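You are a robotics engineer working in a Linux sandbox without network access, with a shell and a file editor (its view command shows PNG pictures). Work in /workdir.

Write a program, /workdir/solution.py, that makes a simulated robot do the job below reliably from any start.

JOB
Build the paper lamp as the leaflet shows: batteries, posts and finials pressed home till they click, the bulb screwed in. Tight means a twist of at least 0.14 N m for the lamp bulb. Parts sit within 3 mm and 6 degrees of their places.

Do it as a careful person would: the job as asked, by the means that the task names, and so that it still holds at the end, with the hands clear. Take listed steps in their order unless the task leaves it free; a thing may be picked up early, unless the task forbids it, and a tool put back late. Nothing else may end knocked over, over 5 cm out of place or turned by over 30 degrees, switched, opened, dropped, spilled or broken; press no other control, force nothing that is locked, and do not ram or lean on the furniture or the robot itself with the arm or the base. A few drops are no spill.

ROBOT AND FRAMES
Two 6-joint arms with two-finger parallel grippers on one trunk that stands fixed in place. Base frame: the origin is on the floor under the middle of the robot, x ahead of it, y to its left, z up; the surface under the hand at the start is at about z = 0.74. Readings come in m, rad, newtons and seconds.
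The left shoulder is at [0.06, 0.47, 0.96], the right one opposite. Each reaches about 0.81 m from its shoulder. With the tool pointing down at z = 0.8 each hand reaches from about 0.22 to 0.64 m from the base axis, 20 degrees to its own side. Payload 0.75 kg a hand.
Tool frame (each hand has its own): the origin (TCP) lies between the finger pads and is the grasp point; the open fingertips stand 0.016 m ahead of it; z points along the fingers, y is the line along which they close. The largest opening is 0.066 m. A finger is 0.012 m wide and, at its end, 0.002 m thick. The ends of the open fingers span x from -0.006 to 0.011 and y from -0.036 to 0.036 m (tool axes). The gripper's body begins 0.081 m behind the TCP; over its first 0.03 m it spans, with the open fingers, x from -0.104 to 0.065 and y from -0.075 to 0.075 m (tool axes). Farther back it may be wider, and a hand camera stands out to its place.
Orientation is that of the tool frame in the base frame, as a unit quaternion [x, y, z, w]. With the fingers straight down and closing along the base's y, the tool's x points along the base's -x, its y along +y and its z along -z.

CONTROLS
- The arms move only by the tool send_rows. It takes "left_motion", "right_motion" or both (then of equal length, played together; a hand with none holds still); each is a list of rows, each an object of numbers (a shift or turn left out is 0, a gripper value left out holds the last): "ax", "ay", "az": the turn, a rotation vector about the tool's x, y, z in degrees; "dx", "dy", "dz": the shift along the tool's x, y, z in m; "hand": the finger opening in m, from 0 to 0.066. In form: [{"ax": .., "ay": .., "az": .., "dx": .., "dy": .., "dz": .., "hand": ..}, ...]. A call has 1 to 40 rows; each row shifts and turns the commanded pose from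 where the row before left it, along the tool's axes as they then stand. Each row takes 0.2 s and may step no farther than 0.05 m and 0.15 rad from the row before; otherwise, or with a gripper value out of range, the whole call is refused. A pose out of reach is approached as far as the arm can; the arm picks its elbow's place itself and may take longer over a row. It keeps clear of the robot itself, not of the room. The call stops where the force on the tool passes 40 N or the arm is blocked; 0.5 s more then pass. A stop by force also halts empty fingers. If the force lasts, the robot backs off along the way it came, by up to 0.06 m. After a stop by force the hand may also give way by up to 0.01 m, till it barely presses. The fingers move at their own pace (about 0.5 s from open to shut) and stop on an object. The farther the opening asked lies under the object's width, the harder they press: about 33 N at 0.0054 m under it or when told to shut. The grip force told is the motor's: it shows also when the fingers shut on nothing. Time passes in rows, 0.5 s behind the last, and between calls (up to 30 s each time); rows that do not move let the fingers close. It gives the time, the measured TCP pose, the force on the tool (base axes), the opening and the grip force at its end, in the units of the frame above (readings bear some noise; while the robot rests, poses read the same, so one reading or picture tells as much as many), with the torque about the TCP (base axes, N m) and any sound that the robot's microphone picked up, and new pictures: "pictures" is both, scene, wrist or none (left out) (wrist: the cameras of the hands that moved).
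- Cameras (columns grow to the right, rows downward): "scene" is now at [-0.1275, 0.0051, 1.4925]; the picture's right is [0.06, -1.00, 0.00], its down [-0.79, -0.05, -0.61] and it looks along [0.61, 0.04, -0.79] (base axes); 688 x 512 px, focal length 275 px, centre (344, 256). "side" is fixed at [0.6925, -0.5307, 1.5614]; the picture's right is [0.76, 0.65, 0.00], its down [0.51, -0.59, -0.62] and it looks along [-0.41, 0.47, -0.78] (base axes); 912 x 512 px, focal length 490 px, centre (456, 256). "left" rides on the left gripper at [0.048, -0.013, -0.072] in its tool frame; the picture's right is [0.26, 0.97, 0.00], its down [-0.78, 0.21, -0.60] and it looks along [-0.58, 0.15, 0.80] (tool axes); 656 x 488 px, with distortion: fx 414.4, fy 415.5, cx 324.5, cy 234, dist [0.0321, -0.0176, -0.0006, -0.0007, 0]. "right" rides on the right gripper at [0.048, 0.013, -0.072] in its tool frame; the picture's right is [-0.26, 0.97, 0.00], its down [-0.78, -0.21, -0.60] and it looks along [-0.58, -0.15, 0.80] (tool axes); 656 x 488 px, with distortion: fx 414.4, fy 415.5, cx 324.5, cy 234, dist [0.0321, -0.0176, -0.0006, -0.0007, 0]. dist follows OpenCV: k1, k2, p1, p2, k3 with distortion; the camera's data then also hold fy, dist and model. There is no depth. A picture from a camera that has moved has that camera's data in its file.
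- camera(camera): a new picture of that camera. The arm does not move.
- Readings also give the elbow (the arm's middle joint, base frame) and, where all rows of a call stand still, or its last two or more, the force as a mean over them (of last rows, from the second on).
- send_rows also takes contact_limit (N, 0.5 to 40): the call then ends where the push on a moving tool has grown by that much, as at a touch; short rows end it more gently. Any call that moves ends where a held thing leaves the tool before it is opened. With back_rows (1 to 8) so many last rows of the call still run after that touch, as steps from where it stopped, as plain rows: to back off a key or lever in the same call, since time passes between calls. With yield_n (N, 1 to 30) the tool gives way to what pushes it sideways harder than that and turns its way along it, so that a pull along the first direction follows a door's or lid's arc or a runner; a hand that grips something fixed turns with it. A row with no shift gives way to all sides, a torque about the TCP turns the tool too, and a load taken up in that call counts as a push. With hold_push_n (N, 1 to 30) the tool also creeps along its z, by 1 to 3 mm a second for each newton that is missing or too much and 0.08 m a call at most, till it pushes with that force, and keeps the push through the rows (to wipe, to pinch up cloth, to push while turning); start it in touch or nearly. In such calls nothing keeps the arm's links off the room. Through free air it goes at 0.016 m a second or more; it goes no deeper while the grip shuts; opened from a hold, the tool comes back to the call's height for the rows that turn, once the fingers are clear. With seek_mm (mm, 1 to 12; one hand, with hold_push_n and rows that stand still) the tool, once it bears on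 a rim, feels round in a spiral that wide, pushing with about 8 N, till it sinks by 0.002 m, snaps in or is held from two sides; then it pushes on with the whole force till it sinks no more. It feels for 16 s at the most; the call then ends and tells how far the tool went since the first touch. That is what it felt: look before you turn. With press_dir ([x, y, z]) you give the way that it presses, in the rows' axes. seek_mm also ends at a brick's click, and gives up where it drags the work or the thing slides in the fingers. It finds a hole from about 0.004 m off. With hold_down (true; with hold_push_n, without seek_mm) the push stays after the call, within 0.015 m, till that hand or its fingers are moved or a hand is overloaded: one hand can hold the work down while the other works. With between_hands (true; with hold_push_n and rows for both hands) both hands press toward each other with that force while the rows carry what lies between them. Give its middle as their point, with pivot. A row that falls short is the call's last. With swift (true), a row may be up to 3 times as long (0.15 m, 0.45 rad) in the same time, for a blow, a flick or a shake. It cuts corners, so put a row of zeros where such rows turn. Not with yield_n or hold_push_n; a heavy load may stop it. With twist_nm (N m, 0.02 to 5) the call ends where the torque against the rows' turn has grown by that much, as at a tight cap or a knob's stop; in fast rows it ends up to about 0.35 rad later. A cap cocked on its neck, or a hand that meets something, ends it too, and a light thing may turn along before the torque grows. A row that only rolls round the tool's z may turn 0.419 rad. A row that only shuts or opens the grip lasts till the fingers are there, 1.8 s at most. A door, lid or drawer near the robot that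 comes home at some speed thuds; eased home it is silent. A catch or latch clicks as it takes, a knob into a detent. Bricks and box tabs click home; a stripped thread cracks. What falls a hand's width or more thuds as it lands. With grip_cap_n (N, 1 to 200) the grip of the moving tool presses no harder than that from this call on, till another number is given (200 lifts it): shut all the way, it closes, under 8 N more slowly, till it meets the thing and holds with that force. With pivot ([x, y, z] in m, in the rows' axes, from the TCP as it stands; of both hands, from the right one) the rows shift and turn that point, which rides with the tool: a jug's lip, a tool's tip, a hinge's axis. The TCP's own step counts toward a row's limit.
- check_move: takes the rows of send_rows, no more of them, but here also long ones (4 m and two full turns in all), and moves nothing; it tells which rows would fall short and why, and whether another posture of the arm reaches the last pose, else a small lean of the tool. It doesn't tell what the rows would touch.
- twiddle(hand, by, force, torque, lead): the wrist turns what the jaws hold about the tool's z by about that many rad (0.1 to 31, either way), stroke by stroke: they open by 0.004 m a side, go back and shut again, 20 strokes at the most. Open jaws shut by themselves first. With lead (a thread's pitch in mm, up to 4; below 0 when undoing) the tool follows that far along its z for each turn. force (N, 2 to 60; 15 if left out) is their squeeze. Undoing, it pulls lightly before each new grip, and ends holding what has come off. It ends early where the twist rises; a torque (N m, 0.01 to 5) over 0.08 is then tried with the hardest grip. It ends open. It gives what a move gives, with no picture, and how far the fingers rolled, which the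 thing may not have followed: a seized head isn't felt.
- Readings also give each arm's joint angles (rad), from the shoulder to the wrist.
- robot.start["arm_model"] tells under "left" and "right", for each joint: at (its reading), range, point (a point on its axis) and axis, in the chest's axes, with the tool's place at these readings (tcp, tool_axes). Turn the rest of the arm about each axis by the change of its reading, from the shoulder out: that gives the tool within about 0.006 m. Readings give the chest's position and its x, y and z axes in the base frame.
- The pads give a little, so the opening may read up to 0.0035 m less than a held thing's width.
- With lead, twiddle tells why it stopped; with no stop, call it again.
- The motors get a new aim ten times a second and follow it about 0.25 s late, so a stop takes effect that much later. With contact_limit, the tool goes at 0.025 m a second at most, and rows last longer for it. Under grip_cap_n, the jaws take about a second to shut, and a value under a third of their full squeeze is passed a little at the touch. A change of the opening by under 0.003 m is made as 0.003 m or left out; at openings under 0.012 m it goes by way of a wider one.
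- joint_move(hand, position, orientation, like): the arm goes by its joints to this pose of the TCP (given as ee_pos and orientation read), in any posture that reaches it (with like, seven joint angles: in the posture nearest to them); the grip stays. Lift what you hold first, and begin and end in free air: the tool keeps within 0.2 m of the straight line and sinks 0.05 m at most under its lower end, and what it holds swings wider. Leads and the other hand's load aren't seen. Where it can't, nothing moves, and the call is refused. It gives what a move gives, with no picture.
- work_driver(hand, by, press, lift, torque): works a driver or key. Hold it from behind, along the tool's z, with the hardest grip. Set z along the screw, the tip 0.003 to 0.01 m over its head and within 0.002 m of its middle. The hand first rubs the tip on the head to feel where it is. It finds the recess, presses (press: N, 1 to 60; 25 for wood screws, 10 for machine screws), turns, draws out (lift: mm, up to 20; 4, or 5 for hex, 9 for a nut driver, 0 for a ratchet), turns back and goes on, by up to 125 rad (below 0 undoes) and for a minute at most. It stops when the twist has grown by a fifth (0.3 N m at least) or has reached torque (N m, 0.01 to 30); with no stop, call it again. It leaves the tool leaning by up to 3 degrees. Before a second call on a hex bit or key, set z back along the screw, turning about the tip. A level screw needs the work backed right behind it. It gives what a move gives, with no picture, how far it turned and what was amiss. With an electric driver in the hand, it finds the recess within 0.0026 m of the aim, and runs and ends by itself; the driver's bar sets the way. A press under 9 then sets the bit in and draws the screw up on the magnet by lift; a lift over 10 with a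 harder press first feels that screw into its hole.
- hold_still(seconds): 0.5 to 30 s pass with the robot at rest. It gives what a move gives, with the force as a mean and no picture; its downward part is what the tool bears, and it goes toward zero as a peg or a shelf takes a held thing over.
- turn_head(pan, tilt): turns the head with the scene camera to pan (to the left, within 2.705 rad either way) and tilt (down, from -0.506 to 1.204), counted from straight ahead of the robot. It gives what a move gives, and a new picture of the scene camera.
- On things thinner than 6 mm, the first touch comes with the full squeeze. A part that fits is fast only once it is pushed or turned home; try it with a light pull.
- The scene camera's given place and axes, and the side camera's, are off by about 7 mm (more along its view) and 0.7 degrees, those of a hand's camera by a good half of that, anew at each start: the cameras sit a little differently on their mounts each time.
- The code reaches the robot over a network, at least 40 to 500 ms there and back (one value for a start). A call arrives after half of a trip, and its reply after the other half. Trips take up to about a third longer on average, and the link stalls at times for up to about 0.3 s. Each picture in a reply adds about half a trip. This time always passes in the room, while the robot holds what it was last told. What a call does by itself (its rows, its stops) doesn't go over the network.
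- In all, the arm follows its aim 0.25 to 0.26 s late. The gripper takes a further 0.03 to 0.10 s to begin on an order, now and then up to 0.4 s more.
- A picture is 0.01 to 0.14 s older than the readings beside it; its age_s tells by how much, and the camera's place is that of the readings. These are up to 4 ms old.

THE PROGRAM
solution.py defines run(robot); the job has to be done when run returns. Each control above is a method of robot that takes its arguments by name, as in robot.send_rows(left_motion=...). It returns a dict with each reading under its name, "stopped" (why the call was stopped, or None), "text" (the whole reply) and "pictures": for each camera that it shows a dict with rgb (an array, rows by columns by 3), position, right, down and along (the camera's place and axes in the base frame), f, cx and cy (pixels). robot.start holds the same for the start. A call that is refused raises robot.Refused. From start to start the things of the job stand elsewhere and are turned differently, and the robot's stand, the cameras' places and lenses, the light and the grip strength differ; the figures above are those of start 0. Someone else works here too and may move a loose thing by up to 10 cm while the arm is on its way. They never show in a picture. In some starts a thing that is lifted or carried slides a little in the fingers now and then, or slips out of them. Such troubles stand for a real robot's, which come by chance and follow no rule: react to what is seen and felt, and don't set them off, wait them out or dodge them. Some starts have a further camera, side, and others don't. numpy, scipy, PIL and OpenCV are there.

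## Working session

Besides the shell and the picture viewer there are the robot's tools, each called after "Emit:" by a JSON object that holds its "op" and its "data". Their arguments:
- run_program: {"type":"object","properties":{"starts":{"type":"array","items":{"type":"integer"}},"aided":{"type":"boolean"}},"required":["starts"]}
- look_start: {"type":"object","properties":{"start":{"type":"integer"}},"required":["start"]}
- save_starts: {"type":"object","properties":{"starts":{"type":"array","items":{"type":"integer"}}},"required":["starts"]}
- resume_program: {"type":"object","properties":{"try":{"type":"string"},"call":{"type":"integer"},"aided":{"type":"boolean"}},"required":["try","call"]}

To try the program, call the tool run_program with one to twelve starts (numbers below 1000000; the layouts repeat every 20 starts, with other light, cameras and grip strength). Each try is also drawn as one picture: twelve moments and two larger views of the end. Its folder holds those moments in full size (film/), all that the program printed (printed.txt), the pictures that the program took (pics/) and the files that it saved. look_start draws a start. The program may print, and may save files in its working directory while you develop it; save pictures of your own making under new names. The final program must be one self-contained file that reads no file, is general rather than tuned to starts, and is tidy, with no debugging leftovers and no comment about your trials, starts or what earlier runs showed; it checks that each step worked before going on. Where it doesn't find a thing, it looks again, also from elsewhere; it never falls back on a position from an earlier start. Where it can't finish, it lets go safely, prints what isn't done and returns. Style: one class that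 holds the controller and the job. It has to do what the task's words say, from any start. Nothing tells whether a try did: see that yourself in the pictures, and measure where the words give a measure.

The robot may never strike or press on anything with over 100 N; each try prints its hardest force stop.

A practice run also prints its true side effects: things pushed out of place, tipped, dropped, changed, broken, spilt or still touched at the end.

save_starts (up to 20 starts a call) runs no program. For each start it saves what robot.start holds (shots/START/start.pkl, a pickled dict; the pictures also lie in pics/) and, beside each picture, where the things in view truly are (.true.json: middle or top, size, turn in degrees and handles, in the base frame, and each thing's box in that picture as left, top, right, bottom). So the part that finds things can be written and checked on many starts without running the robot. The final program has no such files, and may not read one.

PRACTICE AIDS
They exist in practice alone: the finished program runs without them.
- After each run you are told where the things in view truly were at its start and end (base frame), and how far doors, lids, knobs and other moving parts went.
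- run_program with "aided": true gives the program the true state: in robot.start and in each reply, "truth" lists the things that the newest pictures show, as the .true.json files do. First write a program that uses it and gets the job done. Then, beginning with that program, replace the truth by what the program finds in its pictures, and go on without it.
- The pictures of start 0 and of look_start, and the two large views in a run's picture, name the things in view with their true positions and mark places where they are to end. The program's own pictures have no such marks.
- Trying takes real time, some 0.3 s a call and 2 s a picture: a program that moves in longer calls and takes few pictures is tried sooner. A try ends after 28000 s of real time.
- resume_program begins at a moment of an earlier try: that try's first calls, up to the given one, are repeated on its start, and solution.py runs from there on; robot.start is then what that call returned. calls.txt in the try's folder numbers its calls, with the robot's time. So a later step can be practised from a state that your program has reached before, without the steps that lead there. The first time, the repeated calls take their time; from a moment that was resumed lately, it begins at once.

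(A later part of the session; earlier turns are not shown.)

```bash
cd /workdir; sed -n 330,640p src/core.py
```

```text
        for R, height, turns in kind.rests:
            heart = eye + ray * (ground + height - eye[2]) / ray[2]

            def trial(x):
                return node(pose(rz(x[2]) @ R, heart + [x[0], x[1], 0]) @ shift(*-np.array(kind.heart)), model=kind)

            def gain(x):
                return explains(patch, trial(x))[0]

            starts = [(0, 0, turn) for turn in turns]
            starts += [(*self.rng.normal(0, spread, 2), self.rng.choice(turns)) for _ in range(int(8000 * spread))]
            x = climb(gain, np.array(max(starts, key=gain), float), np.array([0.004, 0.004, 0.16 * (len(turns) > 1)]))
            for end_for_end in (0, np.pi) if turns is ALL_WAYS else (0,):
                guess = trial(x + [0, 0, end_for_end])
                covariance = self.resting_doubt(kind, guess.T, 0.003, 0.1) + 1e-9 * np.eye(6)
                share, _ = support(fit([(view, bodies + [guess], [guess])], [guess], [guess.T.copy()], covariance))
                gained, shown, whole = explains(patch, guess)
                merit = gained * (1 + share) * (1 + 0.15 * bore_agrees(view, guess.T) if kind is FINIAL else 1)
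                found.append(Record(T=guess.T, merit=merit, share=share * (shown > 0.8 * whole and gained > 0.45 * shown)))
        found.sort(key=lambda guess: -guess.merit)
        self.note('guesses', kind.name, found[0].T[:3, 3], found[0].share > 0.62, *[f'{g.T[:3, 2].round(1)} {g.merit:.0f} {g.share:.2f}' for g in found[:3]])
        return found

    def scan(self, arm):
        """Looks for the missing parts."""
        result = self.look(arm)
        if result.good:
            self.discover(result.sights[0].view)

    def reconsider(self, view, part):
        """Sees in a close picture whether a loose part rests another way round than was thought."""
        self.balance(view)
        if view.balance is None:
            return False
        kind, eye = part.model, placed(view.camera)[:3, 3]
        guesses = self.guesses(view, kind, apply(part.T, kind.heart) - eye, part)
        same = max([guess.merit for guess in guesses if guess.T[:3, 2] @ part.T[:3, 2] > 0.8], default=0)
        if guesses[0].share < 0.45 or guesses[0].merit < 1.02 * same:
            return False
        part.T = guesses[0].T
        self.doubt(part, self.resting_doubt(kind, part.T, 0.0015, 0.05))
        return True

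    def note(self, *things):
        pass

    def note_play(self, *things):
        pass

    def fit_kit(self, picture):
        """The kit's pose in the robot's frame as the head camera's picture shows it, and how well that is borne out."""
        kit = node(shift(0.5, 0, TABLE_HEIGHT))
        view = make_view(picture, node(camera_pose(picture)))
        layout = [node(T, kit, kind) for kind, T in [(GROUND, pose()), (HOLDERS, pose())] + LAYOUT]
        hands = [node(inverse(self.stand) @ placed(body), None, body.model) for body in self.bodies()[len(self.fixtures):]]
        seen = edges(view, layout, layout)
        pick = self.rng.choice(np.flatnonzero(seen.differs), 300)
        points = np.array([apply(layout[body].T, point) for body, point in zip(seen.body[pick], seen.local[pick])])
        places = np.stack(np.meshgrid(np.arange(0.3, 0.71, 0.012), np.arange(-0.25, 0.25, 0.012), TABLE_HEIGHT), -1).reshape(-1, 3)
        tone, trials = cv2.GaussianBlur(view.tone, (0, 0), 1.5), []
        for turn in np.arange(-0.45, 0.46, 0.05):
            uv = pixels(view, apply(inverse(view.camera.T), places[:, None] + points @ rz(turn).T))
            scores = contrast(tone, uv, seen, pick, 3).mean(1)
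            trials.append((scores.max(), pose(rz(turn), places[scores.argmax()])))
        kit.T = max(trials, key=lambda trial: trial[0])[1]
        free, start = [kit, view.camera], [kit.T.copy(), view.camera.T.copy()]
        covariance = variances([0.02, 0.02, 0.005, 1e-4, 1e-4, 0.05], [0.005, 0.005, 0.008], [0.01] * 3)
        search([edges(view, layout + hands, layout)], free, covariance, self.rng)
        share, _ = support(fit([(view, layout + hands, layout)], free, start, covariance, reaches=(3, 2.5, 2)))
        self.note('kit', kit.T[:3, 3], share)
        return kit.T, share

    def locate_kit(self):
        """Finds the kit with the head camera, and so the robot's place in the kit's frame."""
        fits = [self.fit_kit(self.robot.camera(camera='scene')['pictures']['scene'])]
        for pan, tilt in ((0.0, 1.0), (0.3, 0.85), (-0.3, 0.85)):
            if fits[-1][1] < 0.68:
                fits.append(self.fit_kit(self.robot.turn_head(pan=pan, tilt=tilt)['pictures']['scene']))
        kit, share = max(fits, key=lambda found: found[1])
        if share < 0.5:
            raise RuntimeError('the kit is not in sight')
        self.stand = inverse(kit)
        for kind, T in LAYOUT:
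            self.add_part(kind, T.copy(), variances(kind.play))
        self.base = self.parts[0]
        for arm in self.arms:
            arm.tool.T = self.tool_at(arm, arm.joints)

    # ------------------------------------------------------------ moving

    def play(self, arm, path, width=None, rest=0, force=0.0, free=True, tries=6):
        """Sends the arm through these joint readings, aiming past each by what weight and friction take.

        The force (one for all, or one for each step) is pressed straight down with. The friction of a nearly
        straight elbow reads as a large force, so there the arm goes on after a stop. In free air any other stop
        is a setback, and the miss is learnt: mostly for this place, a little for all."""
        aim, reached, lag, way, rows = arm.aim, arm.joints, arm.aim - arm.joints, np.zeros(6), []
        arm.learnt = arm.usual + (arm.learnt - arm.usual) * np.exp(-2 * np.abs(path[-1] - reached).max())
        for q, push in zip(path, np.broadcast_to(force, len(path))):
            low, high = lags(arm.side, q) + arm.learnt
            load, step = -push * jacobian(arm.side, q)[2] / STIFFNESS, q - reached
            going = (np.abs(step) > WORTH_TURNING_BACK) | (step * way > 0)
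            way, reached = np.where(going, np.sign(step), way), np.where(going, q, reached)
            lag = np.clip((low + high) / 2 + load if push else lag, low, high)
            lag = np.where(going, np.where(way > 0, high, low), lag)
            rows += rows_between(arm.side, aim, reached + lag + load)
            aim = reached + lag + load
        rows += [{} for _ in range(rest)]
        if width is not None:
            rows[0]['hand'] = float(width)
        arm.aim = aim
        self.note_play(arm, path, free)
        reply = self.send(arm, rows)
        if reply['stopped'] and tries > 1 and arm.joints[2] < NEARLY_STRAIGHT + 0.04 * abs(force):
            return self.play(arm, path[np.abs(path - arm.joints).sum(1).argmin():], width, rest, force, free, tries - 1)
        if free and reply['stopped']:
            raise RuntimeError(f'the {arm.name} arm was stopped')
        if free:
            lesson = np.clip(reached - arm.joints, -MOST_LAG, MOST_LAG) * (way != 0) * np.where([way < 0, way > 0], 0.6, 0.45)
            arm.learnt, arm.usual = np.clip([arm.learnt + lesson, arm.usual + 0.3 * lesson], -MOST_LAG, MOST_LAG)
        return reply

    def send(self, arm, rows, **options):
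        for first in range(0, len(rows), 40):
            try:
                reply = self.robot.send_rows(**{arm.name + '_motion': rows[first:first + 40]}, pictures='none', **options)
            except self.robot.Refused:
                self.reset_aims()
                raise
            self.take_readings(reply)
            short = 'out of reach' in reply['text']
            if short or reply['stopped'] or 'is now the measured one' in reply['text']:
                self.reset_aims()
                self.berth += 0.005 * ("robot's body" in reply['text'])
                if short:
                    raise RuntimeError(f'the {arm.name} arm fell short')
                break
        return reply

    def reset_aims(self):
        """Follows the robot, which after a stop aims both arms at about what holds them where they are."""
        for arm in self.arms:
            arm.aim, arm.anchored = arm.joints + 0.72 * lags(arm.side, arm.joints).mean(0), False

    def anchor(self, arm):
        """Sets the robot's aim outright, so that the rows, which only tell steps, go on from a known pose."""
        T = arm.shoulder @ forward(arm.side, arm.aim)
        with suppress(self.robot.Refused):
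            self.take_readings(self.robot.joint_move(
                hand=arm.name, position=T[:3, 3].tolist(), orientation=Rotation.from_matrix(T[:3, :3]).as_quat().tolist(),
                like=np.insert(arm.aim, 2, 0).tolist()))
            arm.anchored = True

    def relax(self, arm, force=0.0):
        """Takes all push off the arm but this downward force, so that it doesn't creep."""
        aim, load = arm.aim, -force * jacobian(arm.side, arm.joints)[2] / STIFFNESS
        arm.aim = arm.joints + (lags(arm.side, arm.joints) + arm.learnt).mean(0) + load
        self.send(arm, rows_between(arm.side, aim, arm.aim))

    def line(self, arm, start, goal, step=0.01):
        """Joint readings along a straight way of the tool."""
        turn, way = offset(start, goal)[3:], goal[:3, 3] - start[:3, 3]
        count = int(max(np.linalg.norm(way), 0.12 * np.linalg.norm(turn)) / step + 1)
        path = np.array([self.joints_for(arm, pose(start[:3, :3] @ expm(turn * t), start[:3, 3] + way * t))
                         for t in np.linspace(0, 1, count + 1)])
        if min(map(slack, path[1:])) < -0.04 or np.abs(np.diff(path, axis=0)).max() > 0.6:
            raise RuntimeError('a straight way is out of reach')
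        return path[1:]

    def glide(self, arm, *goals, step=0.01, **options):
        return self.play(arm, np.vstack([self.line(arm, *leg, step) for leg in zip((arm.tool.T, *goals), goals)]), **options)

    def settle(self, arm, goal):
        """Moves the tool till its pads are near enough to their goal."""
        for tolerance in (0.0012, 0.0015, 0.002):
            self.glide(arm, goal, rest=1)
            if np.linalg.norm((apply(goal, PAD) - apply(arm.tool.T, PAD)) * [1, 1, 0.8]) < tolerance:
                break

    def surroundings(self, arm, without=(), other_arm=True):
        other = self.other(arm)
        things = [(placed(body), body.model.boxes) for body in self.fixtures + self.parts
                  if not among(body, without) and body is not arm.held and (other_arm or body is not other.held)]
        things.append((LEAFLET, [box(0.02, 0, 0.18, 0.04, 0.5, 0.4)]))
        things.append((self.root(arm) @ inverse(arm.shoulder) @ shift(self.berth, 0, self.berth), [PLATFORM]))
        if other_arm:
            for T, q in [(other.tool.T, other.joints)] + [(T, self.joints_for(other, T)) for T in other.course]:
                things += hand_boxes(T, other.width)
                things += [(pose(at=middle), [box(0, 0, 0, 0.1, 0.1, 0.1, 0.05)]) for middle in self.forearm(other, q)]
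        return obstacles(things)

    def other(self, arm):
        return self.left if arm is self.right else self.right

    def forearm(self, arm, q):
        points = apply(self.root(arm), chain(arm.side, q + arm.errors[ZERO])[1])
        return np.linspace(points[2], points[3], 7)

    def skin(self, arm, width=None):
        """Spheres on the fingers and on what they hold, in the tool's frame."""
        spheres = [fingers_skin(arm.width if width is None else width)]
        if arm.held is not None:
            spheres.append(moved(arm.held.T, shell(arm.held.model.boxes, 0.012)))
        return np.vstack(spheres)

    def clearance(self, arm, q, things, skin, T=None):
        T = self.tool_at(arm, q) if T is None else T
        return min(gap(moved(T, skin), things), gap(moved(T, GRIPPER_SKIN), things),
                   gap(np.c_[self.forearm(arm, q), np.full(7, 0.04)], things))

    def route(self, arm, goal, things, skin):
        """Joint readings that lead clear of things to the goal, closer together where the way is narrow."""
        start = arm.joints
        ends = [(self.tool_at(arm, q)[:3, 3], self.clearance(arm, q, things, skin)) for q in (start, goal)]

        def leg(a, b, margin):
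            span = max(np.linalg.norm(jacobian(arm.side, q)[:3] @ (b - a)) + 0.12 * np.abs(b - a)[3:].sum() for q in (a, b))
            span = max(span, 0.33 * np.linalg.norm(offset(forward(arm.side, a), forward(arm.side, b))[3:]), 1e-6)
            path, t, room = [], 0.0, self.clearance(arm, a, things, skin)
            while t < 1:
                t = min(t + np.clip(0.9 * room, 0.006, 0.045) / span, 1.0)
                path.append(a + t * (b - a))
                T = self.tool_at(arm, path[-1])
                room = self.clearance(arm, path[-1], things, skin, T)
                if room < min(margin, *(0.8 * least - 0.001 + 0.1 * np.linalg.norm(T[:3, 3] - at) for at, least in ends)):
                    return None
            return path

        def raised(q, height):
            T = shift(0, 0, height) @ self.tool_at(arm, q)
            inward = (self.root(arm)[:3, 3] - T[:3, 3]) * [1, 1, 0]
            options = (self.joints_for(arm, shift(*(k * inward)) @ T) for k in (0, 0.03, 0.07, 0.12, 0.2))
            return next((via for via in options if slack(via) > 0), q)

        def follow(corners, margin):
            path = []
            for a, b in zip(corners, corners[1:]):
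                steps = leg(a, b, margin)
                if steps is None:
                    return None
                path += steps + steps[-1:]
            return path[:-1]

        def detours(margin):
            yield [start, goal]
            for height in (0.03, 0.06, 0.1, 0.15, 0.2):
                a, b = raised(start, height), raised(goal, height)
                yield from ([start, b, goal], [start, a, goal], [start, a, b, goal])
            trees = [[start]], [[goal]]
            for turn in range(160):
                tree, facing = trees[turn % 2], trees[1 - turn % 2]
                way = tree[int(len(tree) * self.rng.random() ** 0.5)]
                via = raised(way[-1], self.rng.uniform(0, 0.06))
                via = via + self.rng.uniform(0, 0.6) * (PARKED - via) + self.rng.normal(0, 0.3 * self.rng.random(), 6)
                if slack(via) > 0 and leg(way[-1], via, margin):
                    tree.append(way + [via])
                    rest = min(facing, key=lambda other: np.abs(other[-1] - via)[:3].sum())
                    if leg(via, rest[-1], margin):
                        yield (tree[-1] + rest[::-1])[::-1 if turn % 2 else 1]

        paths = (follow(corners, margin) for margin in (0.025, 0.01) for corners in detours(margin))
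        return next((path for path in paths if path is not None), None)

    def travel(self, arm, goal, width=None):
        """Takes the arm through free air to these joint readings, with the other arm out of the way if need be."""
        skin = self.skin(arm) if width is None else np.vstack([self.skin(arm), self.skin(arm, width)])
        things, other = self.surroundings(arm), self.other(arm)
        movable = not other.course and np.abs(other.joints - PARKED).max() > 0.1 and goal is not PARKED
        blocked = movable and self.clearance(arm, goal, things, skin) < min(
            0.012, self.clearance(arm, goal, self.surroundings(arm, other_arm=False), skin) - 1e-6)
        path = None if blocked else self.route(arm, goal, things, skin)
        if path is None and movable:
            self.travel(other, PARKED)
            path = self.route(arm, goal, self.surroundings(arm), skin)
        if path is None:
            raise RuntimeError('no free way for the arm')
        self.play(arm, path, width)
        if not arm.anchored:
            self.anchor(arm)

    def vantage(self, arm, points, distance, liking, without=()):
        """Joint readings from which the arm's camera sees these points, in the direction that is liked best."""
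        target, options = np.mean(points, 0), []
        wrist, shoulder = apply(inverse(arm.camera.T), (0, 0, -HAND)), self.root(arm)[:3, 3]
        for heading, pitch, roll, farther in self.rng.uniform((-np.pi, 0.05, -np.pi, 0), (np.pi, 1.55, np.pi, 1), (6000, 4)):
            axes = rz(heading) @ ry(np.pi / 2 + pitch) @ rz(roll)
            eye = target - distance * (1 + farther ** 2) * axes[:, 2]
            if np.linalg.norm(eye + axes @ wrist - shoulder) < UPPER_ARM + FOREARM - 0.008:
                options.append((liking(axes[:, 2]) - 0.6 * farther ** 2, pose(axes, eye) @ inverse(arm.camera.T)))
            if len(options) == 700:
                break
        options = [(merit, T, self.joints_for(arm, T)) for merit, T in options]
        options = [(merit - 0.06 * np.abs(q - arm.joints).sum(), T, q) for merit, T, q in options if slack(q) > 0.06]
        things, skin, best = self.surroundings(arm, other_arm=bool(self.other(arm).course)), self.skin(arm, OPEN), None
        bodies = [body for body in self.bodies() if not rides_on(body, arm.tool) and not among(body, without)]
        for merit, T, q in sorted(options, key=lambda option: -option[0]):
            if best is not None and merit < best[0]:
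                break
            if self.clearance(arm, q, things, skin) > 0.025:
                view = Record(camera=node(T @ arm.camera.T), f=np.full(2, 400.0), centre=np.full(2, 240.0), size=np.full(2, 480))
                ahead = apply(inverse(view.camera.T), points)
                merit -= 3 * np.mean(cast(view, bodies, pixels(view, ahead))[0] < ahead[:, 2] - 0.004)
                if best is None or merit > best[0]:
                    best = merit, q
        if best is None:
            raise RuntimeError('no place to look from')
        return best[1]
```

```bash
cd /workdir; cat src/model.py src/ways.py src/dev.py src/full.py
```

```text
# The kit's frame has its origin under the middle of the base, on top of the mat; x points away from the robot.
def box(x, y, z, sx, sy, sz, rounding=0.0):
    """A rounded box for keeping clear of: its middle, its inner half sizes and its rounding."""
    return [x, y, z, sx / 2 - rounding, sy / 2 - rounding, sz / 2 - rounding, rounding]


def model(name, solids, boxes, play=(0.001, 0.001, 0.001, 0.01, 0.01, 0.01), **traits):
    """A kind of thing: its looks, its boxes and its traits.

    A part has so much play in its holder. Lying about, it shows so much area of its colour within the radius of
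    its heart, and has one of its rests: an attitude, the heart's height, and turns about the vertical."""
    return Record(**vars(shape(solids)), name=name, boxes=np.array(boxes), play=play, **traits)


CORNERS = np.array([(1, 1), (1, -1), (-1, 1), (-1, -1)])
FLUSH = 0.0001
POST_STANDS = [(-0.155, 0.15 + 0.065 * k) for k in range(4)]
PANEL_STANDS = [(-0.16, -0.15 - 0.06 * k) for k in range(4)]
RINGS = [(-0.155, 0.07, 0.013, 0.0075, 0.012), (-0.155, 0.015, 0.013, 0.0075, 0.012), (-0.155, -0.06, 0.015, 0.0072, 0.014)]
RAILS = [(0.0, 0.178), (0.0, 0.262)]
TABLE_TOP, BASE_TOP, SOCKET_TOP, PITCH = -0.004, 0.03, 0.045, 0.06
WELLS = [(0.038, 0.018), (0.038, -0.018)]
LYING, ALL_WAYS = ry(np.pi / 2), np.arange(24) * np.pi / 12
LEAFLET = pose(ry(0.45), (0.125, 0, 0))
PLATFORM = box(-0.132, 0, 0.616, 0.6, 1.4, 0.4, 0.02)

GROUND = model('ground', [
    block(0.2, 0, 0.93, 1.1, -0.03, TABLE_TOP, 'table', traced=False),
    block(-0.07, 0, 0.34, 0.82, -0.014, 0, 'mat', spacing=0.004137),
], [box(0.2, 0, -0.1 + TABLE_TOP, 1.1, 1.6, 0.2), box(-0.07, 0, -0.05, 0.34, 0.82, 0.1), box(0, 0.6, 0.04, 0.5, 0.3, 0.1)])

HOLDERS = model('holders', [
    *(block(x, y, 0.032, 0.032, -0.002, 0.018, 'pine') for x, y in POST_STANDS),
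    *(block(x, y, 0.12, 0.016, -0.002, 0.02, 'pine') for x, y in PANEL_STANDS),
    *(block(x, y, 0.16, 0.01, -0.002, 0.012, 'pine') for x, y in RAILS),
    *(lathe(x, y, [(outer, -0.002), (outer, top)], 'pine') for x, y, outer, _, top in RINGS),
    *(lathe(x, y, [(inner, 0), (inner, top + FLUSH)], 'hole') for x, y, _, inner, top in RINGS),
], [*(box(x, y, 0.009, 0.032, 0.032, 0.018) for x, y in POST_STANDS),
    *(box(x, y, 0.01, 0.12, 0.016, 0.02) for x, y in PANEL_STANDS),
    *(box(x, y, 0.006, 0.16, 0.01, 0.012) for x, y in RAILS),
    *(box(x, y, 0, a * outer, b * outer, 2 * top, 0.003) for x, y, outer, _, top in RINGS for a, b in ((2, 1.2), (1.2, 2)))])

BASE = model('base', [
    block(0, 0, 0.152, 0.152, 0, BASE_TOP, 'wood'),
    block(0, 0, 0.162, 0.162, 0, 0.009, 'wood'),
    *(block(x, y, 0.0126, 0.0126, 0.02, BASE_TOP + FLUSH, 'hole') for x, y in CORNERS * PITCH),
    *(lathe(x, y, [(0.0074, 0.02), (0.0074, BASE_TOP + FLUSH)], 'hole') for x, y in WELLS),
    lathe(0, 0, [(0.013, 0.02), (0.013, SOCKET_TOP)], 'white'),
    lathe(0, 0, [(0.0071, 0.02), (0.0071, SOCKET_TOP + FLUSH)], 'steel'),
    block(0.0223, 0, 0.0095, 0.05, 0.02, BASE_TOP + FLUSH, 'label'),
], [box(0, 0, 0.015, 0.152, 0.152, 0.03), box(0, 0, 0.0045, 0.162, 0.162, 0.009), box(0, 0, 0.03, 0.026, 0.026, 0.03, 0.004)],
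    play=[0.001, 0.001, 0.0001, 0.0005, 0.0005, 0.005], heart=(0, 0, 0.03))


def rail(a, b):
    """One of the four rails that form a post's grooves, which flare at the top."""
    return loft([rectangle(a * inner, a * 0.01, b * inner, b * 0.01, z)
                 for inner, z in ((0.0028, 0.017), (0.0028, 0.14), (0.005, 0.151))], 'wood')


POST = model('post', [
    loft([rectangle(-half, half, -half, half, z) for half, z in ((0.0045, 0.0005), (0.006, 0.0025), (0.006, 0.018))], 'wood'),
    *(rail(a, b) for a, b in CORNERS),
    block(0, 0, 0.01, 0.01, 0.017, 0.151, 'wood'),
    *(block(0, 0, *sides, 0.018, 0.14, 'hole', traced=False) for sides in ((0.0194, 0.0056), (0.0056, 0.0194))),
    lathe(0, 0, [(0.0039, 0.15), (0.0039, 0.1715), (0.002, 0.175)], 'wood', sides=16),
], [box(0, 0, 0.009, 0.012, 0.012, 0.018), box(0, 0, 0.084, 0.02, 0.02, 0.134), box(0, 0, 0.16, 0.008, 0.008, 0.03, 0.004)],
    play=[0.0003, 0.0003, 0.0003, 0.01, 0.01, 0.01], colour='wood', heart=(0, 0, 0.084), area=0.0035, radius=0.092,
    rests=[(LYING, 0.01, ALL_WAYS)])

PANEL = model('panel', [
    *(block(a * 0.0495, 0, 0.009, 0.005, 0, 0.134, 'wood') for a in (-1, 1)),
    *(block(0, 0, 0.104, 0.005, z, z + 0.0065, 'wood') for z in (0, 0.1275)),
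    block(0, 0, 0.1, 0.002, 0.004, 0.13, 'paper', traced=False),
], [box(0, 0, 0.067, 0.108, 0.005, 0.134)],
    play=[0.001, 0.0005, 0.0003, 0.02, 0.001, 0.004], heart=(0, 0, 0.067), radius=0.055, rests=[(np.eye(3), 0.067, [0])])

BARS = [(0.0607, 0, 0.0306, 0.152), (-0.0607, 0, 0.0306, 0.152), (0, 0.0607, 0.152, 0.0306), (0, -0.0607, 0.152, 0.0306)]
FRAME = model('frame', [
    *(block(*bar, 0, 0.012, 'wood') for bar in BARS),
    *(lathe(x, y, [(0.0047, 0.006), (0.0047, 0.012 + FLUSH)], 'hole', sides=16) for x, y in CORNERS * PITCH),
], [box(x, y, 0.006, sx, sy, 0.012) for x, y, sx, sy in BARS],
    play=[0.002, 0.002, 0.0002, 0.001, 0.001, 0.01], colour='wood', heart=(0, 0, 0.006), area=0.016, radius=0.108,
    rests=[(np.eye(3), 0.006, ALL_WAYS / 4), (np.eye(3), 0.018, ALL_WAYS / 4)])

BATTERY = model('battery', [
    lathe(0, 0, [(0.0068, 0), (0.0068, 0.0357)], 'green'),
    lathe(0, 0, [(0.0068, 0.0357), (0.0068, 0.0488)], 'copper'),
], [box(0, 0, 0.025, 0.014, 0.014, 0.05, 0.005)],
    colour='green', heart=(0, 0, 0.0185), area=0.0005, radius=0.032,
    rests=[(LYING, 0.007, ALL_WAYS), (np.eye(3), 0.0185, [0])])

BULB = model('bulb', [
    lathe(0, 0, [(0.0062, 0.001), (0.0062, 0.0136)], 'steel'),
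    lathe(0, 0, [(0.0075, 0.0136), (0.0188, 0.0397), (0.0202, 0.046), (0.0196, 0.0578), (0.0139, 0.0658), (0.004, 0.07)], 'white'),
], [box(0, 0, 0.05, 0.04, 0.04, 0.04, 0.02), box(0, 0, 0.032, 0.03, 0.03, 0.03, 0.015), box(0, 0, 0.012, 0.014, 0.014, 0.024, 0.005)],
    colour='white', heart=(0, 0, 0.045), area=0.0015, radius=0.045,
    rests=[(ry(1.274), 0.0185, ALL_WAYS), (LYING, 0.02, ALL_WAYS), (np.eye(3), 0.046, [0])])

FINIAL = model('finial', [
    lathe(0, 0, [(0.0088, 0), (0.0088, 0.018), (0.006, 0.0212)], 'brass'),
    lathe(0, 0, [(0.0042, -FLUSH), (0.0042, 0.01)], 'hole', traced=False),
], [box(0, 0, 0.0105, 0.018, 0.018, 0.021, 0.006)],
    colour='brass', heart=(0, 0, 0.0103), area=0.00035, radius=0.014,
    rests=[(np.eye(3), 0.0103, [0]), (LYING, 0.009, ALL_WAYS), (rx(np.pi), 0.0109, [0])])

ROOF = model('roof', [
    block(0, 0, 0.088, 0.088, 0, 0.008, 'wood', traced=False),
    loft([rectangle(-half, half, -half, half, z) for half, z in ((0.049, 0.0078), (0.049, 0.0102), (0.016, 0.023))], 'wood'),
    lathe(0, 0, [(0.0079, 0.022), (0.0079, 0.041)], 'brass'),
    lathe(0, 0, [(0.0079, 0.04), (0.0099, 0.0418), (0.0099, 0.0424), (0.008, 0.044)], 'brass'),
], [box(0, 0, 0.006, 0.098, 0.098, 0.012), box(0, 0, 0.009, 0.075, 0.075, 0.018), box(0, 0, 0.012, 0.048, 0.048, 0.024),
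    box(0, 0, 0.034, 0.018, 0.018, 0.02, 0.006)],
    colour='wood', heart=(0, 0, 0.012), area=0.008, radius=0.07,
    rests=[(np.eye(3), 0.012, ALL_WAYS / 4)])

STOCK = [(FRAME, 1), (ROOF, 1), (POST, 4), (BULB, 1), (BATTERY, 2), (FINIAL, 4)]
STEPS = [BATTERY, BULB, POST, PANEL, FRAME, FINIAL, ROOF]
LAYOUT = [(BASE, pose()), (FRAME, shift(0, 0.22, 0.012)), *((POST, shift(x, y, 0.001)) for x, y in POST_STANDS),
          *((PANEL, pose(rx(-0.04), (x, y - 0.0005, 0))) for x, y in PANEL_STANDS)]


def finger(side):
    """A finger in the tool's frame, when the hand is shut."""
    def section(x0, x1, y0, y1, z):
        return rectangle(x0, x1, side * y0, side * y1, z)
    tip, middle = (-0.0015, 0.0086, 0.0, 0.002, 0.0159), (-0.016, 0.0167, 0.004, 0.0198, -0.025)
    root = [(-0.017, 0.0177, 0.0035, 0.0208, -0.0249), (-0.029, 0.034, 0.003, 0.021, -0.06), (-0.029, 0.034, 0.003, 0.021, -0.08)]
    return model('finger', [loft([section(*tip), section(*middle)], 'finger', spacing=0.00113),
                            loft([section(*ring) for ring in root], 'finger', traced=False)],
                 [box(0.0025, side * 0.003, 0.01, 0.014, 0.006, 0.012), box(0.002, side * 0.007, -0.003, 0.023, 0.011, 0.014),
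                  box(0.0005, side * 0.011, -0.018, 0.032, 0.016, 0.016), box(0.001, side * 0.013, -0.054, 0.056, 0.02, 0.056, 0.004)])


FINGERS = [finger(-1), finger(1)]
GRIPPER_BOXES = [box(0.002, 0, -0.097, 0.064, 0.15, 0.034), box(-0.083, 0, -0.115, 0.046, 0.046, 0.046, 0.008),
                 box(-0.045, 0, -0.125, 0.05, 0.036, 0.03), box(0, 0, -0.165, 0.07, 0.07, 0.14, 0.025),
                 box(0.048, 0, -0.081, 0.036, 0.052, 0.03, 0.008)]
GRIPPER = model('gripper', [block(x, y, 2 * (a + r), 2 * (b + r), z - c - r, z + c + r, 'finger', traced=False)
                            for x, y, z, a, b, c, r in GRIPPER_BOXES], GRIPPER_BOXES)


# ---------------------------------------------------------------- keeping clear

def shell(boxes, spacing, margin=0.0):
    """Spheres (x, y, z, radius) that cover the skin of rounded boxes."""
    spheres = []
    for *middle, a, b, c, rounding in boxes:
        halves = np.array([a, b, c])
        counts = np.where(halves < 0.25 * spacing, 1, np.ceil(2 * halves / spacing) + 1).astype(int)
        grid = np.stack(np.meshgrid(*(np.linspace(-1, 1, n) * (n > 1) for n in counts)), -1).reshape(-1, 3)
        grid = grid[((np.abs(grid) == 1) | (counts == 1)).any(1)]
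        spheres.append(np.c_[middle + grid * halves, np.full(len(grid), rounding + (halves * (counts == 1)).max() + margin)])
    return np.vstack(spheres)


def finger_skin():
    """Points on the finger that lies toward the tool's y, when the hand is shut."""
    sections = np.array([(-0.075, -0.024, 0.028, 0.003, 0.022), (-0.05, -0.028, 0.032, 0.003, 0.022),
                         (-0.025, -0.016, 0.0175, 0.004, 0.02), (0.016, -0.002, 0.009, 0.0, 0.0025)])
    points = []
    for z in (0.016, 0.011, 0.006, 0.0, -0.007, -0.015, -0.025, -0.037, -0.05, -0.065):
        x0, x1, y0, y1 = (np.interp(z, sections[:, 0], column) for column in sections[:, 1:].T)
        points += [(x, y, z, 0.0) for x in np.linspace(x0, x1, 3 if z > -0.02 else 5) for y in (y0, y1)]
    return np.array(points)


FINGER_SKIN, GRIPPER_SKIN = finger_skin(), shell(GRIPPER_BOXES, 0.019, margin=0.004)


def fingers_skin(width):
    one = FINGER_SKIN + [0, width / 2, 0, 0]
    return np.vstack([one, one * [1, -1, 1, 1]])


def hand_boxes(T, width):
    return [(T, GRIPPER.boxes)] + [(T @ shift(0, side * width / 2, 0), one.boxes) for side, one in zip((-1, 1), FINGERS)]


def moved(T, spheres):
    return np.c_[apply(T, spheres[:, :3]), spheres[:, 3]]


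def obstacles(placements):
    """Gathers pairs of a pose and its boxes for quick measuring."""
    axes = np.concatenate([np.tile(T[:3, :3], (len(boxes), 1, 1)) for T, boxes in placements])
    middle = np.vstack([apply(T, np.asarray(boxes)[:, :3]) for T, boxes in placements])
    sizes = np.vstack([np.asarray(boxes)[:, 3:] for _, boxes in placements])
    extent = np.einsum('mij,mj->mi', np.abs(axes), sizes[:, :3]) + sizes[:, 3:]
    return Record(axes=axes, origin=np.einsum('mi,mij->mj', middle, axes), half=sizes[:, :3], rounding=sizes[:, 3],
                  low=middle - extent, high=middle + extent)


def gap(spheres, things, enough=0.05):
    """The least distance between the spheres and the obstacles, up to what is enough."""
    centres, radii = spheres[:, :3], spheres[:, 3:]
    near = ((things.low < (centres + radii).max(0) + enough) & (things.high > (centres - radii).min(0) - enough)).all(1)
    if not near.any():
        return enough
    out = np.abs(centres @ things.axes[near] - things.origin[near, None]) - things.half[near, None]
    x, y, z = out.transpose(2, 0, 1)
    outside = np.sqrt(np.maximum(x, 0) ** 2 + np.maximum(y, 0) ** 2 + np.maximum(z, 0) ** 2)
    distance = outside + np.minimum(np.maximum(np.maximum(x, y), z), 0) - things.rounding[near, None] - radii.T
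    return min(distance.min(), enough)


# ---------------------------------------------------------------- how the parts are handled

PAD = np.array([0.003, 0.0, 0.011])
BACK = 0.04
TENTHS = np.arange(24) / 10


def grips(spots, leans, headings=(0.0,), rolls=(0.0,)):
    """Poses of the tool on a part, each with its merit. A spot is (x, y, z, how deep in the jaws, merit)."""
    return [(merit - min(2 * abs(roll), 1.2), pose(R, (x, y, z) - R @ [PAD[0], 0, depth])) for x, y, z, depth, merit in spots
            for heading in headings for lean in leans for roll in rolls
            for R in (tool_axes(heading, lean) @ rz(roll), tool_axes(heading, lean) @ rz(roll + np.pi))]


def handling(kind, turns, seats, entry, **traits):
    """Tells how a part is gripped and put in.

    It looks the same in so many turns about its axis. It is free of its holder at lift above its rest. It enters
    the lamp at entry above its seat, and is clear of it from hover. Pressed with push, it clicks. It may be let go
    at one of slides above its seat where the hand has no room lower down. It may be laid down in the first lays of
    its rests; with none it goes from hand to hand."""
    vars(kind).update(
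        dict(twist=0.012, squeeze=200, push=0, lift=0.03, hover=entry, span=0.0, lays=1, askew=0.15, slides=(0,)),
        **traits, entry=entry, ways=np.array([pose(rz(2 * np.pi * k / turns)) for k in range(turns)]),
        seats=[seat if np.ndim(seat) == 2 else shift(*seat) for seat in seats])


handling(BATTERY, 24, [(x, y, 0.01) for x, y in WELLS], 0.02, width=0.0136, opening=0.024, push=14, askew=0.3,
         grips=grips([(0, 0, 0.04, 0.0115, 0)], TENTHS[5:12])
         + grips([(0, 0, z, 0.0115, 0) for z in (0.009, 0.025, 0.041)], TENTHS[12::2])
         + grips([(0, 0, z, 0.0135, -1) for z in (0.005, 0.045)], TENTHS[9:23:2])
         + grips([(0, 0, 0.025, 0.0115, -1.5)], [np.pi / 2], rolls=[np.pi / 2]))
handling(BULB, 24, [(0, 0, 0.0306)], 0.0145, width=0.04, opening=0.052, squeeze=20, askew=0.55, twist=0.04,
         grips=grips([(0, 0, 0.049, 0.009, 0)], TENTHS[5:12])
         + grips([(0, 0, 0.049, 0.009, 0)], TENTHS[2::3], rolls=(-0.6, -0.3, 0, 0.3, 0.6)))
handling(POST, 4, [(x, y, 0.014) for x, y in CORNERS[[1, 0, 3, 2]] * PITCH], 0.016, width=0.02, opening=0.034, push=12, lift=0.035,
         grips=grips([(0, 0, z, 0.007, -15 * (z - 0.05)) for z in (0.05, 0.07, 0.09, 0.11, 0.13)], TENTHS[8:17]), lays=0)
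handling(PANEL, 2, [pose(rz(turn)) @ shift(0, PITCH, BASE_TOP) for turn in (-np.pi / 2, 0, np.pi, np.pi / 2)], 0.135,
         width=0.005, opening=0.02, hover=0.159, lift=0.035, span=0.054, lays=0, slides=(0, 0.011, 0.022),
         grips=grips([(x, 0, 0.127, 0.011, -25 * abs(x)) for x in (0, 0.015, 0.034, -0.015, -0.028, -0.04)], TENTHS[2:14]))
handling(FRAME, 4, [(0, 0, 0.1652)], 0.024, width=0.0306, opening=0.046, span=0.06, lays=0,
         grips=grips([(0, y, 0.006, depth, merit) for y in (-0.0607, 0.0607) for depth, merit in ((0.007, 0), (0.012, -1))], TENTHS[5:11]))
handling(FINIAL, 24, [(x, y, 0.1772) for x, y in CORNERS * PITCH], 0.012, width=0.0176, opening=0.03, push=12, lays=2,
         grips=grips([(0, 0, 0.0115, 0.01, 0)], np.r_[TENTHS[2:11], TENTHS[11::2]]))
handling(ROOF, 4, [(0, 0, 0.1694)], 0.008, width=0.0175, opening=0.034, span=0.044,
         grips=grips([(0, 0, 0.0325, 0.0115, 0)], TENTHS[3:11], ALL_WAYS[:6]))
# The base is gripped across the flats of its ten-sided socket.
handling(BASE, 10, [], 0.0, width=0.026, opening=0.04, grips=grips([(0, 0, 0.039, 0.011, 0)], TENTHS[4:12], [np.pi / 10]))
FAR_PANEL_GRIPS = grips([(0.034, 0, 0.127, 0.011, 0), (0, 0, 0.143, 0.011, -0.08)], [1.0]) + grips([(0, 0, 0.149, 0.011, -0.16)], [1.2])
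BASE_SHIFTS = [(x, y) for x in (0, -0.014, -0.028, -0.039) for y in (-0.012, 0, 0.012)]
BULB_TURNING_GRIPS = BULB.grips[:14]
BATTERY_BY_ITS_ENDS = Record(width=0.05, opening=0.062, squeeze=20)


def jaws_for(kind, grip):
    """What tells the width of the part, the opening for it and the squeeze in this grip."""
    return BATTERY_BY_ITS_ENDS if kind is BATTERY and abs(grip[2, 1]) > 0.9 else kind
import sys, time, pickle, os, traceback
cv2.setNumThreads(1)
np.set_printoptions(precision=4,suppress=True,linewidth=220)
def fmt(x):
    if isinstance(x,(float,np.floating)): return f'{x:.4g}'
    if isinstance(x,np.ndarray): return np.array2string(x,precision=4,separator=' ')
    return str(x)
class Spy:
    def __init__(s,r): s.r=r; s.n=0; s.b=None
    def __getattr__(s,k):
        f=getattr(s.r,k)
        if k in('start','Refused') or not callable(f): return f
        def g(**a):
            s.n+=1; s.last=r=f(**a)
            if s.b is not None:
                s.b.clock=r.get('clock',s.b.clock)
                extra=[l for l in r.get('text','').split('\n') if l.strip() and not l.startswith(('left_','right_','chest','head','clock','left joints','right joints'))]
                if k in('camera','joint_move','turn_head'): extra=[l for l in extra if 'heard' in l or 'stop' in l]
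                extra=[l for l in extra if 'stops so far' not in l]
                if extra: s.b.note('REPLY',k,'|'.join(extra)[:260])
            return r
        return g
class Dev(LampBuilder):
    def __init__(self,robot):
        self.out=open('dev.txt','w',buffering=1); self.log=[]; self.clock=0; self.calls=0; self.shot=0; self.t0=time.time(); self.overlays=True; self.pending=None
        super().__init__(Spy(robot)); self.robot.b=self
    def note(self,*a): print(f'[{self.robot.n} {self.clock:.0f}]',*map(fmt,a),file=self.out)
    def note_play(self,arm,path,free): self.pending=dict(path=np.array(path),free=free,learnt=arm.learnt.copy())
    def send(self,arm,rows,**o):
        q0=arm.joints.copy(); aim=arm.aim.copy(); pend,self.pending=self.pending,None
        r=super().send(arm,rows,**o); self.reply=r
        self.log.append(dict(h=arm.name,n=self.robot.n,q0=q0,aim0=aim,rows=rows,q=arm.joints.copy(),o=o,T=arm.tool.T.copy(),play=pend,r={k:v for k,v in r.items() if k!='pictures'}))
        return r
    def measure_mount(self,arm):
        r=super().measure_mount(arm); self.note('mount',arm.name,support(r)[0],(offset(arm.mount,arm.camera.T)*1e3).round(1)); return r
    def snap(self,arm):
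        v=super().snap(arm); v.call=self.robot.n; return v
    def register(self,views,focus=()):
        T0=[v.arm.tool.T.copy() for v in views]; F0=[p.T.copy() for p in focus]
        r=super().register(views,focus); self.shot+=1
        self.note('see',self.shot,*[f'{v.arm.name[0]} {(offset(T,v.arm.tool.T)*1e3).round(1).tolist()}' for v,T in zip(views,T0)],'%.2f/%d'%support(r),*[f'{p.model.name} {"%.2f/%d"%support(r,[p])} {(offset(T,p.T)*1e3).round(1).tolist()}' for p,T in zip(focus,F0)])
        if self.overlays:
            for seen in r.sights: cv2.imwrite(f'see{self.shot:03d}_{seen.view.arm.name}.jpg',draw(seen,1.5),[1,85])
        self.log.append(dict(shot=self.shot,views=[dict(call=v.call,h=v.arm.name,C=placed(v.camera),bodies=[(b.model.name,placed(b)) for b in self.bodies()]) for i,v in enumerate(views)]))
        return r
    def save(self):
        import resource
        self.note('cpu',time.process_time(),'real',time.time()-self.t0,'MB',resource.getrusage(0).ru_maxrss//1024)
        pickle.dump(self.log,open('log.pkl','wb'))
    def checkpoint(self,name):
        self.calls=self.robot.n
        d={k:v for k,v in vars(self).items() if k not in('robot','out','log')}
        models={id(m):k for k,m in globals().items() if isinstance(m,Record) and hasattr(m,'boxes')}; models.update({id(m):f'FINGERS[{i}]' for i,m in enumerate(FINGERS)})
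        class P(pickle.Pickler):
            def persistent_id(s,o): return models.get(id(o))
        with open(f'state_{name}.pkl','wb') as f: P(f).dump(d)
        self.note('CHECKPOINT',name,'call',self.calls)
    def advance(self,kind,seat):
        self.checkpoint(str(self.robot.n)); return super().advance(kind,seat)
    @classmethod
    def restore(cls,robot,path):
        class U(pickle.Unpickler):
            def persistent_load(s,k): return eval(k)
        self=cls.__new__(cls); vars(self).update(U(open(path,'rb')).load())
        for arm in self.arms: vars(arm).setdefault('usual',np.zeros((2,6)))
        self.robot=Spy(robot); self.robot.n=self.calls; self.robot.b=self; self.out=open('dev.txt','w',buffering=1); self.log=[]; self.t0=time.time()
        return self
def guarded(b,f):
    try: f(b)
    except Exception: b.note(traceback.format_exc()); print(traceback.format_exc()[-300:])
    b.save()
def run(robot): guarded(Dev(robot),Dev.build)
```

```bash
cd /workdir; cat src/kin.py | sed -n 1,185p
```

```text
"""Builds the paper lamp with two arms.

A solid model of the kit and the grippers is fitted to the edges in the hand cameras' pictures. One Kalman
filter draws from these fits both the places of the parts and the errors of the arms' own readings.
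"""
from contextlib import suppress
from functools import partial
from itertools import product
from types import SimpleNamespace as Record

import cv2
import numpy as np
from scipy.spatial.transform import Rotation

# ---------------------------------------------------------------- poses

UP = np.array([0.0, 0.0, 1.0])


def rx(angle):
    c, s = np.cos(angle), np.sin(angle)
    return np.array([[1, 0, 0], [0, c, -s], [0, s, c]])


def ry(angle):
    c, s = np.cos(angle), np.sin(angle)
    return np.array([[c, 0, s], [0, 1, 0], [-s, 0, c]])


def rz(angle):
    c, s = np.cos(angle), np.sin(angle)
    return np.array([[c, -s, 0], [s, c, 0], [0, 0, 1]])


def skew(v):
    return np.array([[0, -v[2], v[1]], [v[2], 0, -v[0]], [-v[1], v[0], 0]])


def expm(vector):
    return cv2.Rodrigues(np.array(vector, float))[0]


def logm(R):
    return Rotation.from_matrix(R).as_rotvec()


def pose(R=np.eye(3), at=(0, 0, 0)):
    T = np.eye(4)
    T[:3, :3], T[:3, 3] = R, at
    return T


def shift(x, y, z):
    return pose(at=(x, y, z))


def inverse(T):
    return pose(T[:3, :3].T, -T[:3, :3].T @ T[:3, 3])


def apply(T, points):
    return np.asarray(points) @ T[:3, :3].T + T[:3, 3]


def nudge(step):
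    return pose(expm(step[3:]), step[:3])


def offset(A, B):
    """The shift and turn that lead from pose A to pose B, in the axes of A."""
    D = inverse(A) @ B
    return np.r_[D[:3, 3], logm(D[:3, :3])]


def adjoint(D):
    """Turns a small step of the frame D into the same motion of the frame that D is given in."""
    A = np.zeros((6, 6))
    A[:3, :3] = A[3:, 3:] = D[:3, :3]
    A[:3, 3:] = skew(D[:3, 3]) @ D[:3, :3]
    return A


def variances(*sigmas):
    return np.diag(np.hstack(sigmas) ** 2)


# ---------------------------------------------------------------- the arms

SIDE = {'left': -1.0, 'right': 1.0}
UPPER_ARM, ELBOW_OFFSET, FOREARM, HAND = np.hypot(0.3, 0.06), np.arctan2(0.06, 0.3), 0.3, 0.1997
LOWEST = np.array([-3.0, -1.7, 0.4, -2.95, 0.2, -2.99])
HIGHEST = np.array([3.0, 1.19, 2.42, 2.95, 2.14, 2.99])
OPEN = 0.066

# The masses of upper arm, forearm and hand that each joint bears.
BORNE = np.array([1.0, 0.9, 0.9]) * (np.arange(6)[:, None] < [2, 3, 6])
# Each joint's stiffness (N m/rad). Its sag and its friction (rad), without load and for each N m of it.
STIFFNESS = np.array([100.0, 170.0, 220.0, 50.0, 115.0, 13.0])
SAG = np.array([[0, 4.5, 0, 0, 1.5, 0], [0, 2.6, 1.5, 9, 8, 0]]) / 1000
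FRICTION = np.array([[2.6, 8.5, 6.5, 2.8, 3.5, 1.5], [0, 1.55, 0, 0, 0, 0]]) / 1000
WORTH_TURNING_BACK = np.array([0.6, 1, 1.5, 2, 2, 3]) / 1000


def chain(side, q):
    """The tool's pose, and a point and the axis of each joint, seen from the shoulder."""
    waist = rz(side * q[0])
    upper = waist @ ry(q[1])
    fore = upper @ ry(q[2])
    roll = fore @ rz(side * q[3])
    tool = roll @ ry(q[4]) @ rz(side * q[5])
    elbow = upper @ [0.06, 0, 0.3]
    wrist = elbow + FOREARM * fore[:, 2]
    points = np.array([np.zeros(3), np.zeros(3), elbow, wrist, wrist, wrist])
    axes = np.array([side * UP, waist[:, 1], waist[:, 1], side * fore[:, 2], roll[:, 1], side * tool[:, 2]])
    return pose(tool, wrist + HAND * tool[:, 2]), points, axes


def forward(side, q):
    return chain(side, q)[0]


def jacobian(side, q):
    T, points, axes = chain(side, q)
    return np.vstack([np.cross(axes, T[:3, 3] - points).T, axes.T])


def backward(side, T):
    """The joint angles for a pose of the tool, elbow up; a stretched arm if the pose is too far."""
    wrist = T[:3, 3] - HAND * T[:3, 2]
    azimuth, radius = np.arctan2(wrist[1], wrist[0]), np.hypot(wrist[0], wrist[1])
    bend = np.arccos(np.clip((wrist @ wrist - UPPER_ARM ** 2 - FOREARM ** 2) / (2 * UPPER_ARM * FOREARM), -1, 1))
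    slope = np.arctan2(radius, wrist[2]) - np.arctan2(FOREARM * np.sin(bend), UPPER_ARM + FOREARM * np.cos(bend))
    M = (rz(azimuth) @ ry(slope + bend)).T @ T[:3, :3]
    return np.array([side * azimuth, slope - ELBOW_OFFSET, bend + ELBOW_OFFSET, side * np.arctan2(M[1, 2], M[0, 2]),
                     np.arccos(np.clip(M[2, 2], -1, 1)), side * np.arctan2(M[2, 1], -M[2, 0])])


def weight_torques(side, q):
    """What the arm weighs on each of its joints."""
    T, points, axes = chain(side, q)
    middles = np.array([(points[1] + points[2]) / 2, (points[2] + points[3]) / 2, points[3] + 0.08 * T[:3, 2]])
    moments = BORNE @ middles - BORNE.sum(1)[:, None] * points
    return 9.81 * (axes[:, 1] * moments[:, 0] - axes[:, 0] * moments[:, 1])


def lags(side, q):
    """How far the aim has to lie from each joint to turn it backward, and forward, against weight and friction."""
    weight = weight_torques(side, q)
    return np.outer((-1, 1), FRICTION[0] + FRICTION[1] * np.abs(weight)) - SAG[0] - SAG[1] * weight


def slack(q):
    """How far the joints are from the ends of their useful range."""
    return min((q - LOWEST).min(), (HIGHEST - q).min())


def tool_axes(heading, lean):
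    """Fingers that close level and lean from straight down toward the heading, with the camera below them."""
    return rz(heading) @ ry(np.pi - lean)


def upright(T):
    """The pose, tipped by the least turn that sets its z axis straight up."""
    axis = np.cross(T[:3, 2], UP)
    size = max(np.linalg.norm(axis), 1e-9)
    return pose(expm(axis / size * np.arctan2(size, T[2, 2])) @ T[:3, :3], T[:3, 3])


def rows_between(side, a, b):
    """Rows for the robot that carry its aim from one set of joint angles to another."""
    for count in range(1, 100):
        poses = [forward(side, q) for q in np.linspace(a, b, count + 1)]
        steps = np.array([offset(A, B) for A, B in zip(poses, poses[1:])])
        if np.linalg.norm(steps[:, :3], axis=1).max() < 0.0495 and np.linalg.norm(steps[:, 3:], axis=1).max() < 0.148:
            break
    return [as_row(step) for step in steps]


def as_row(step):
    return dict(zip(('dx', 'dy', 'dz', 'ax', 'ay', 'az'), map(float, np.r_[step[:3], np.degrees(step[3:])])))
```

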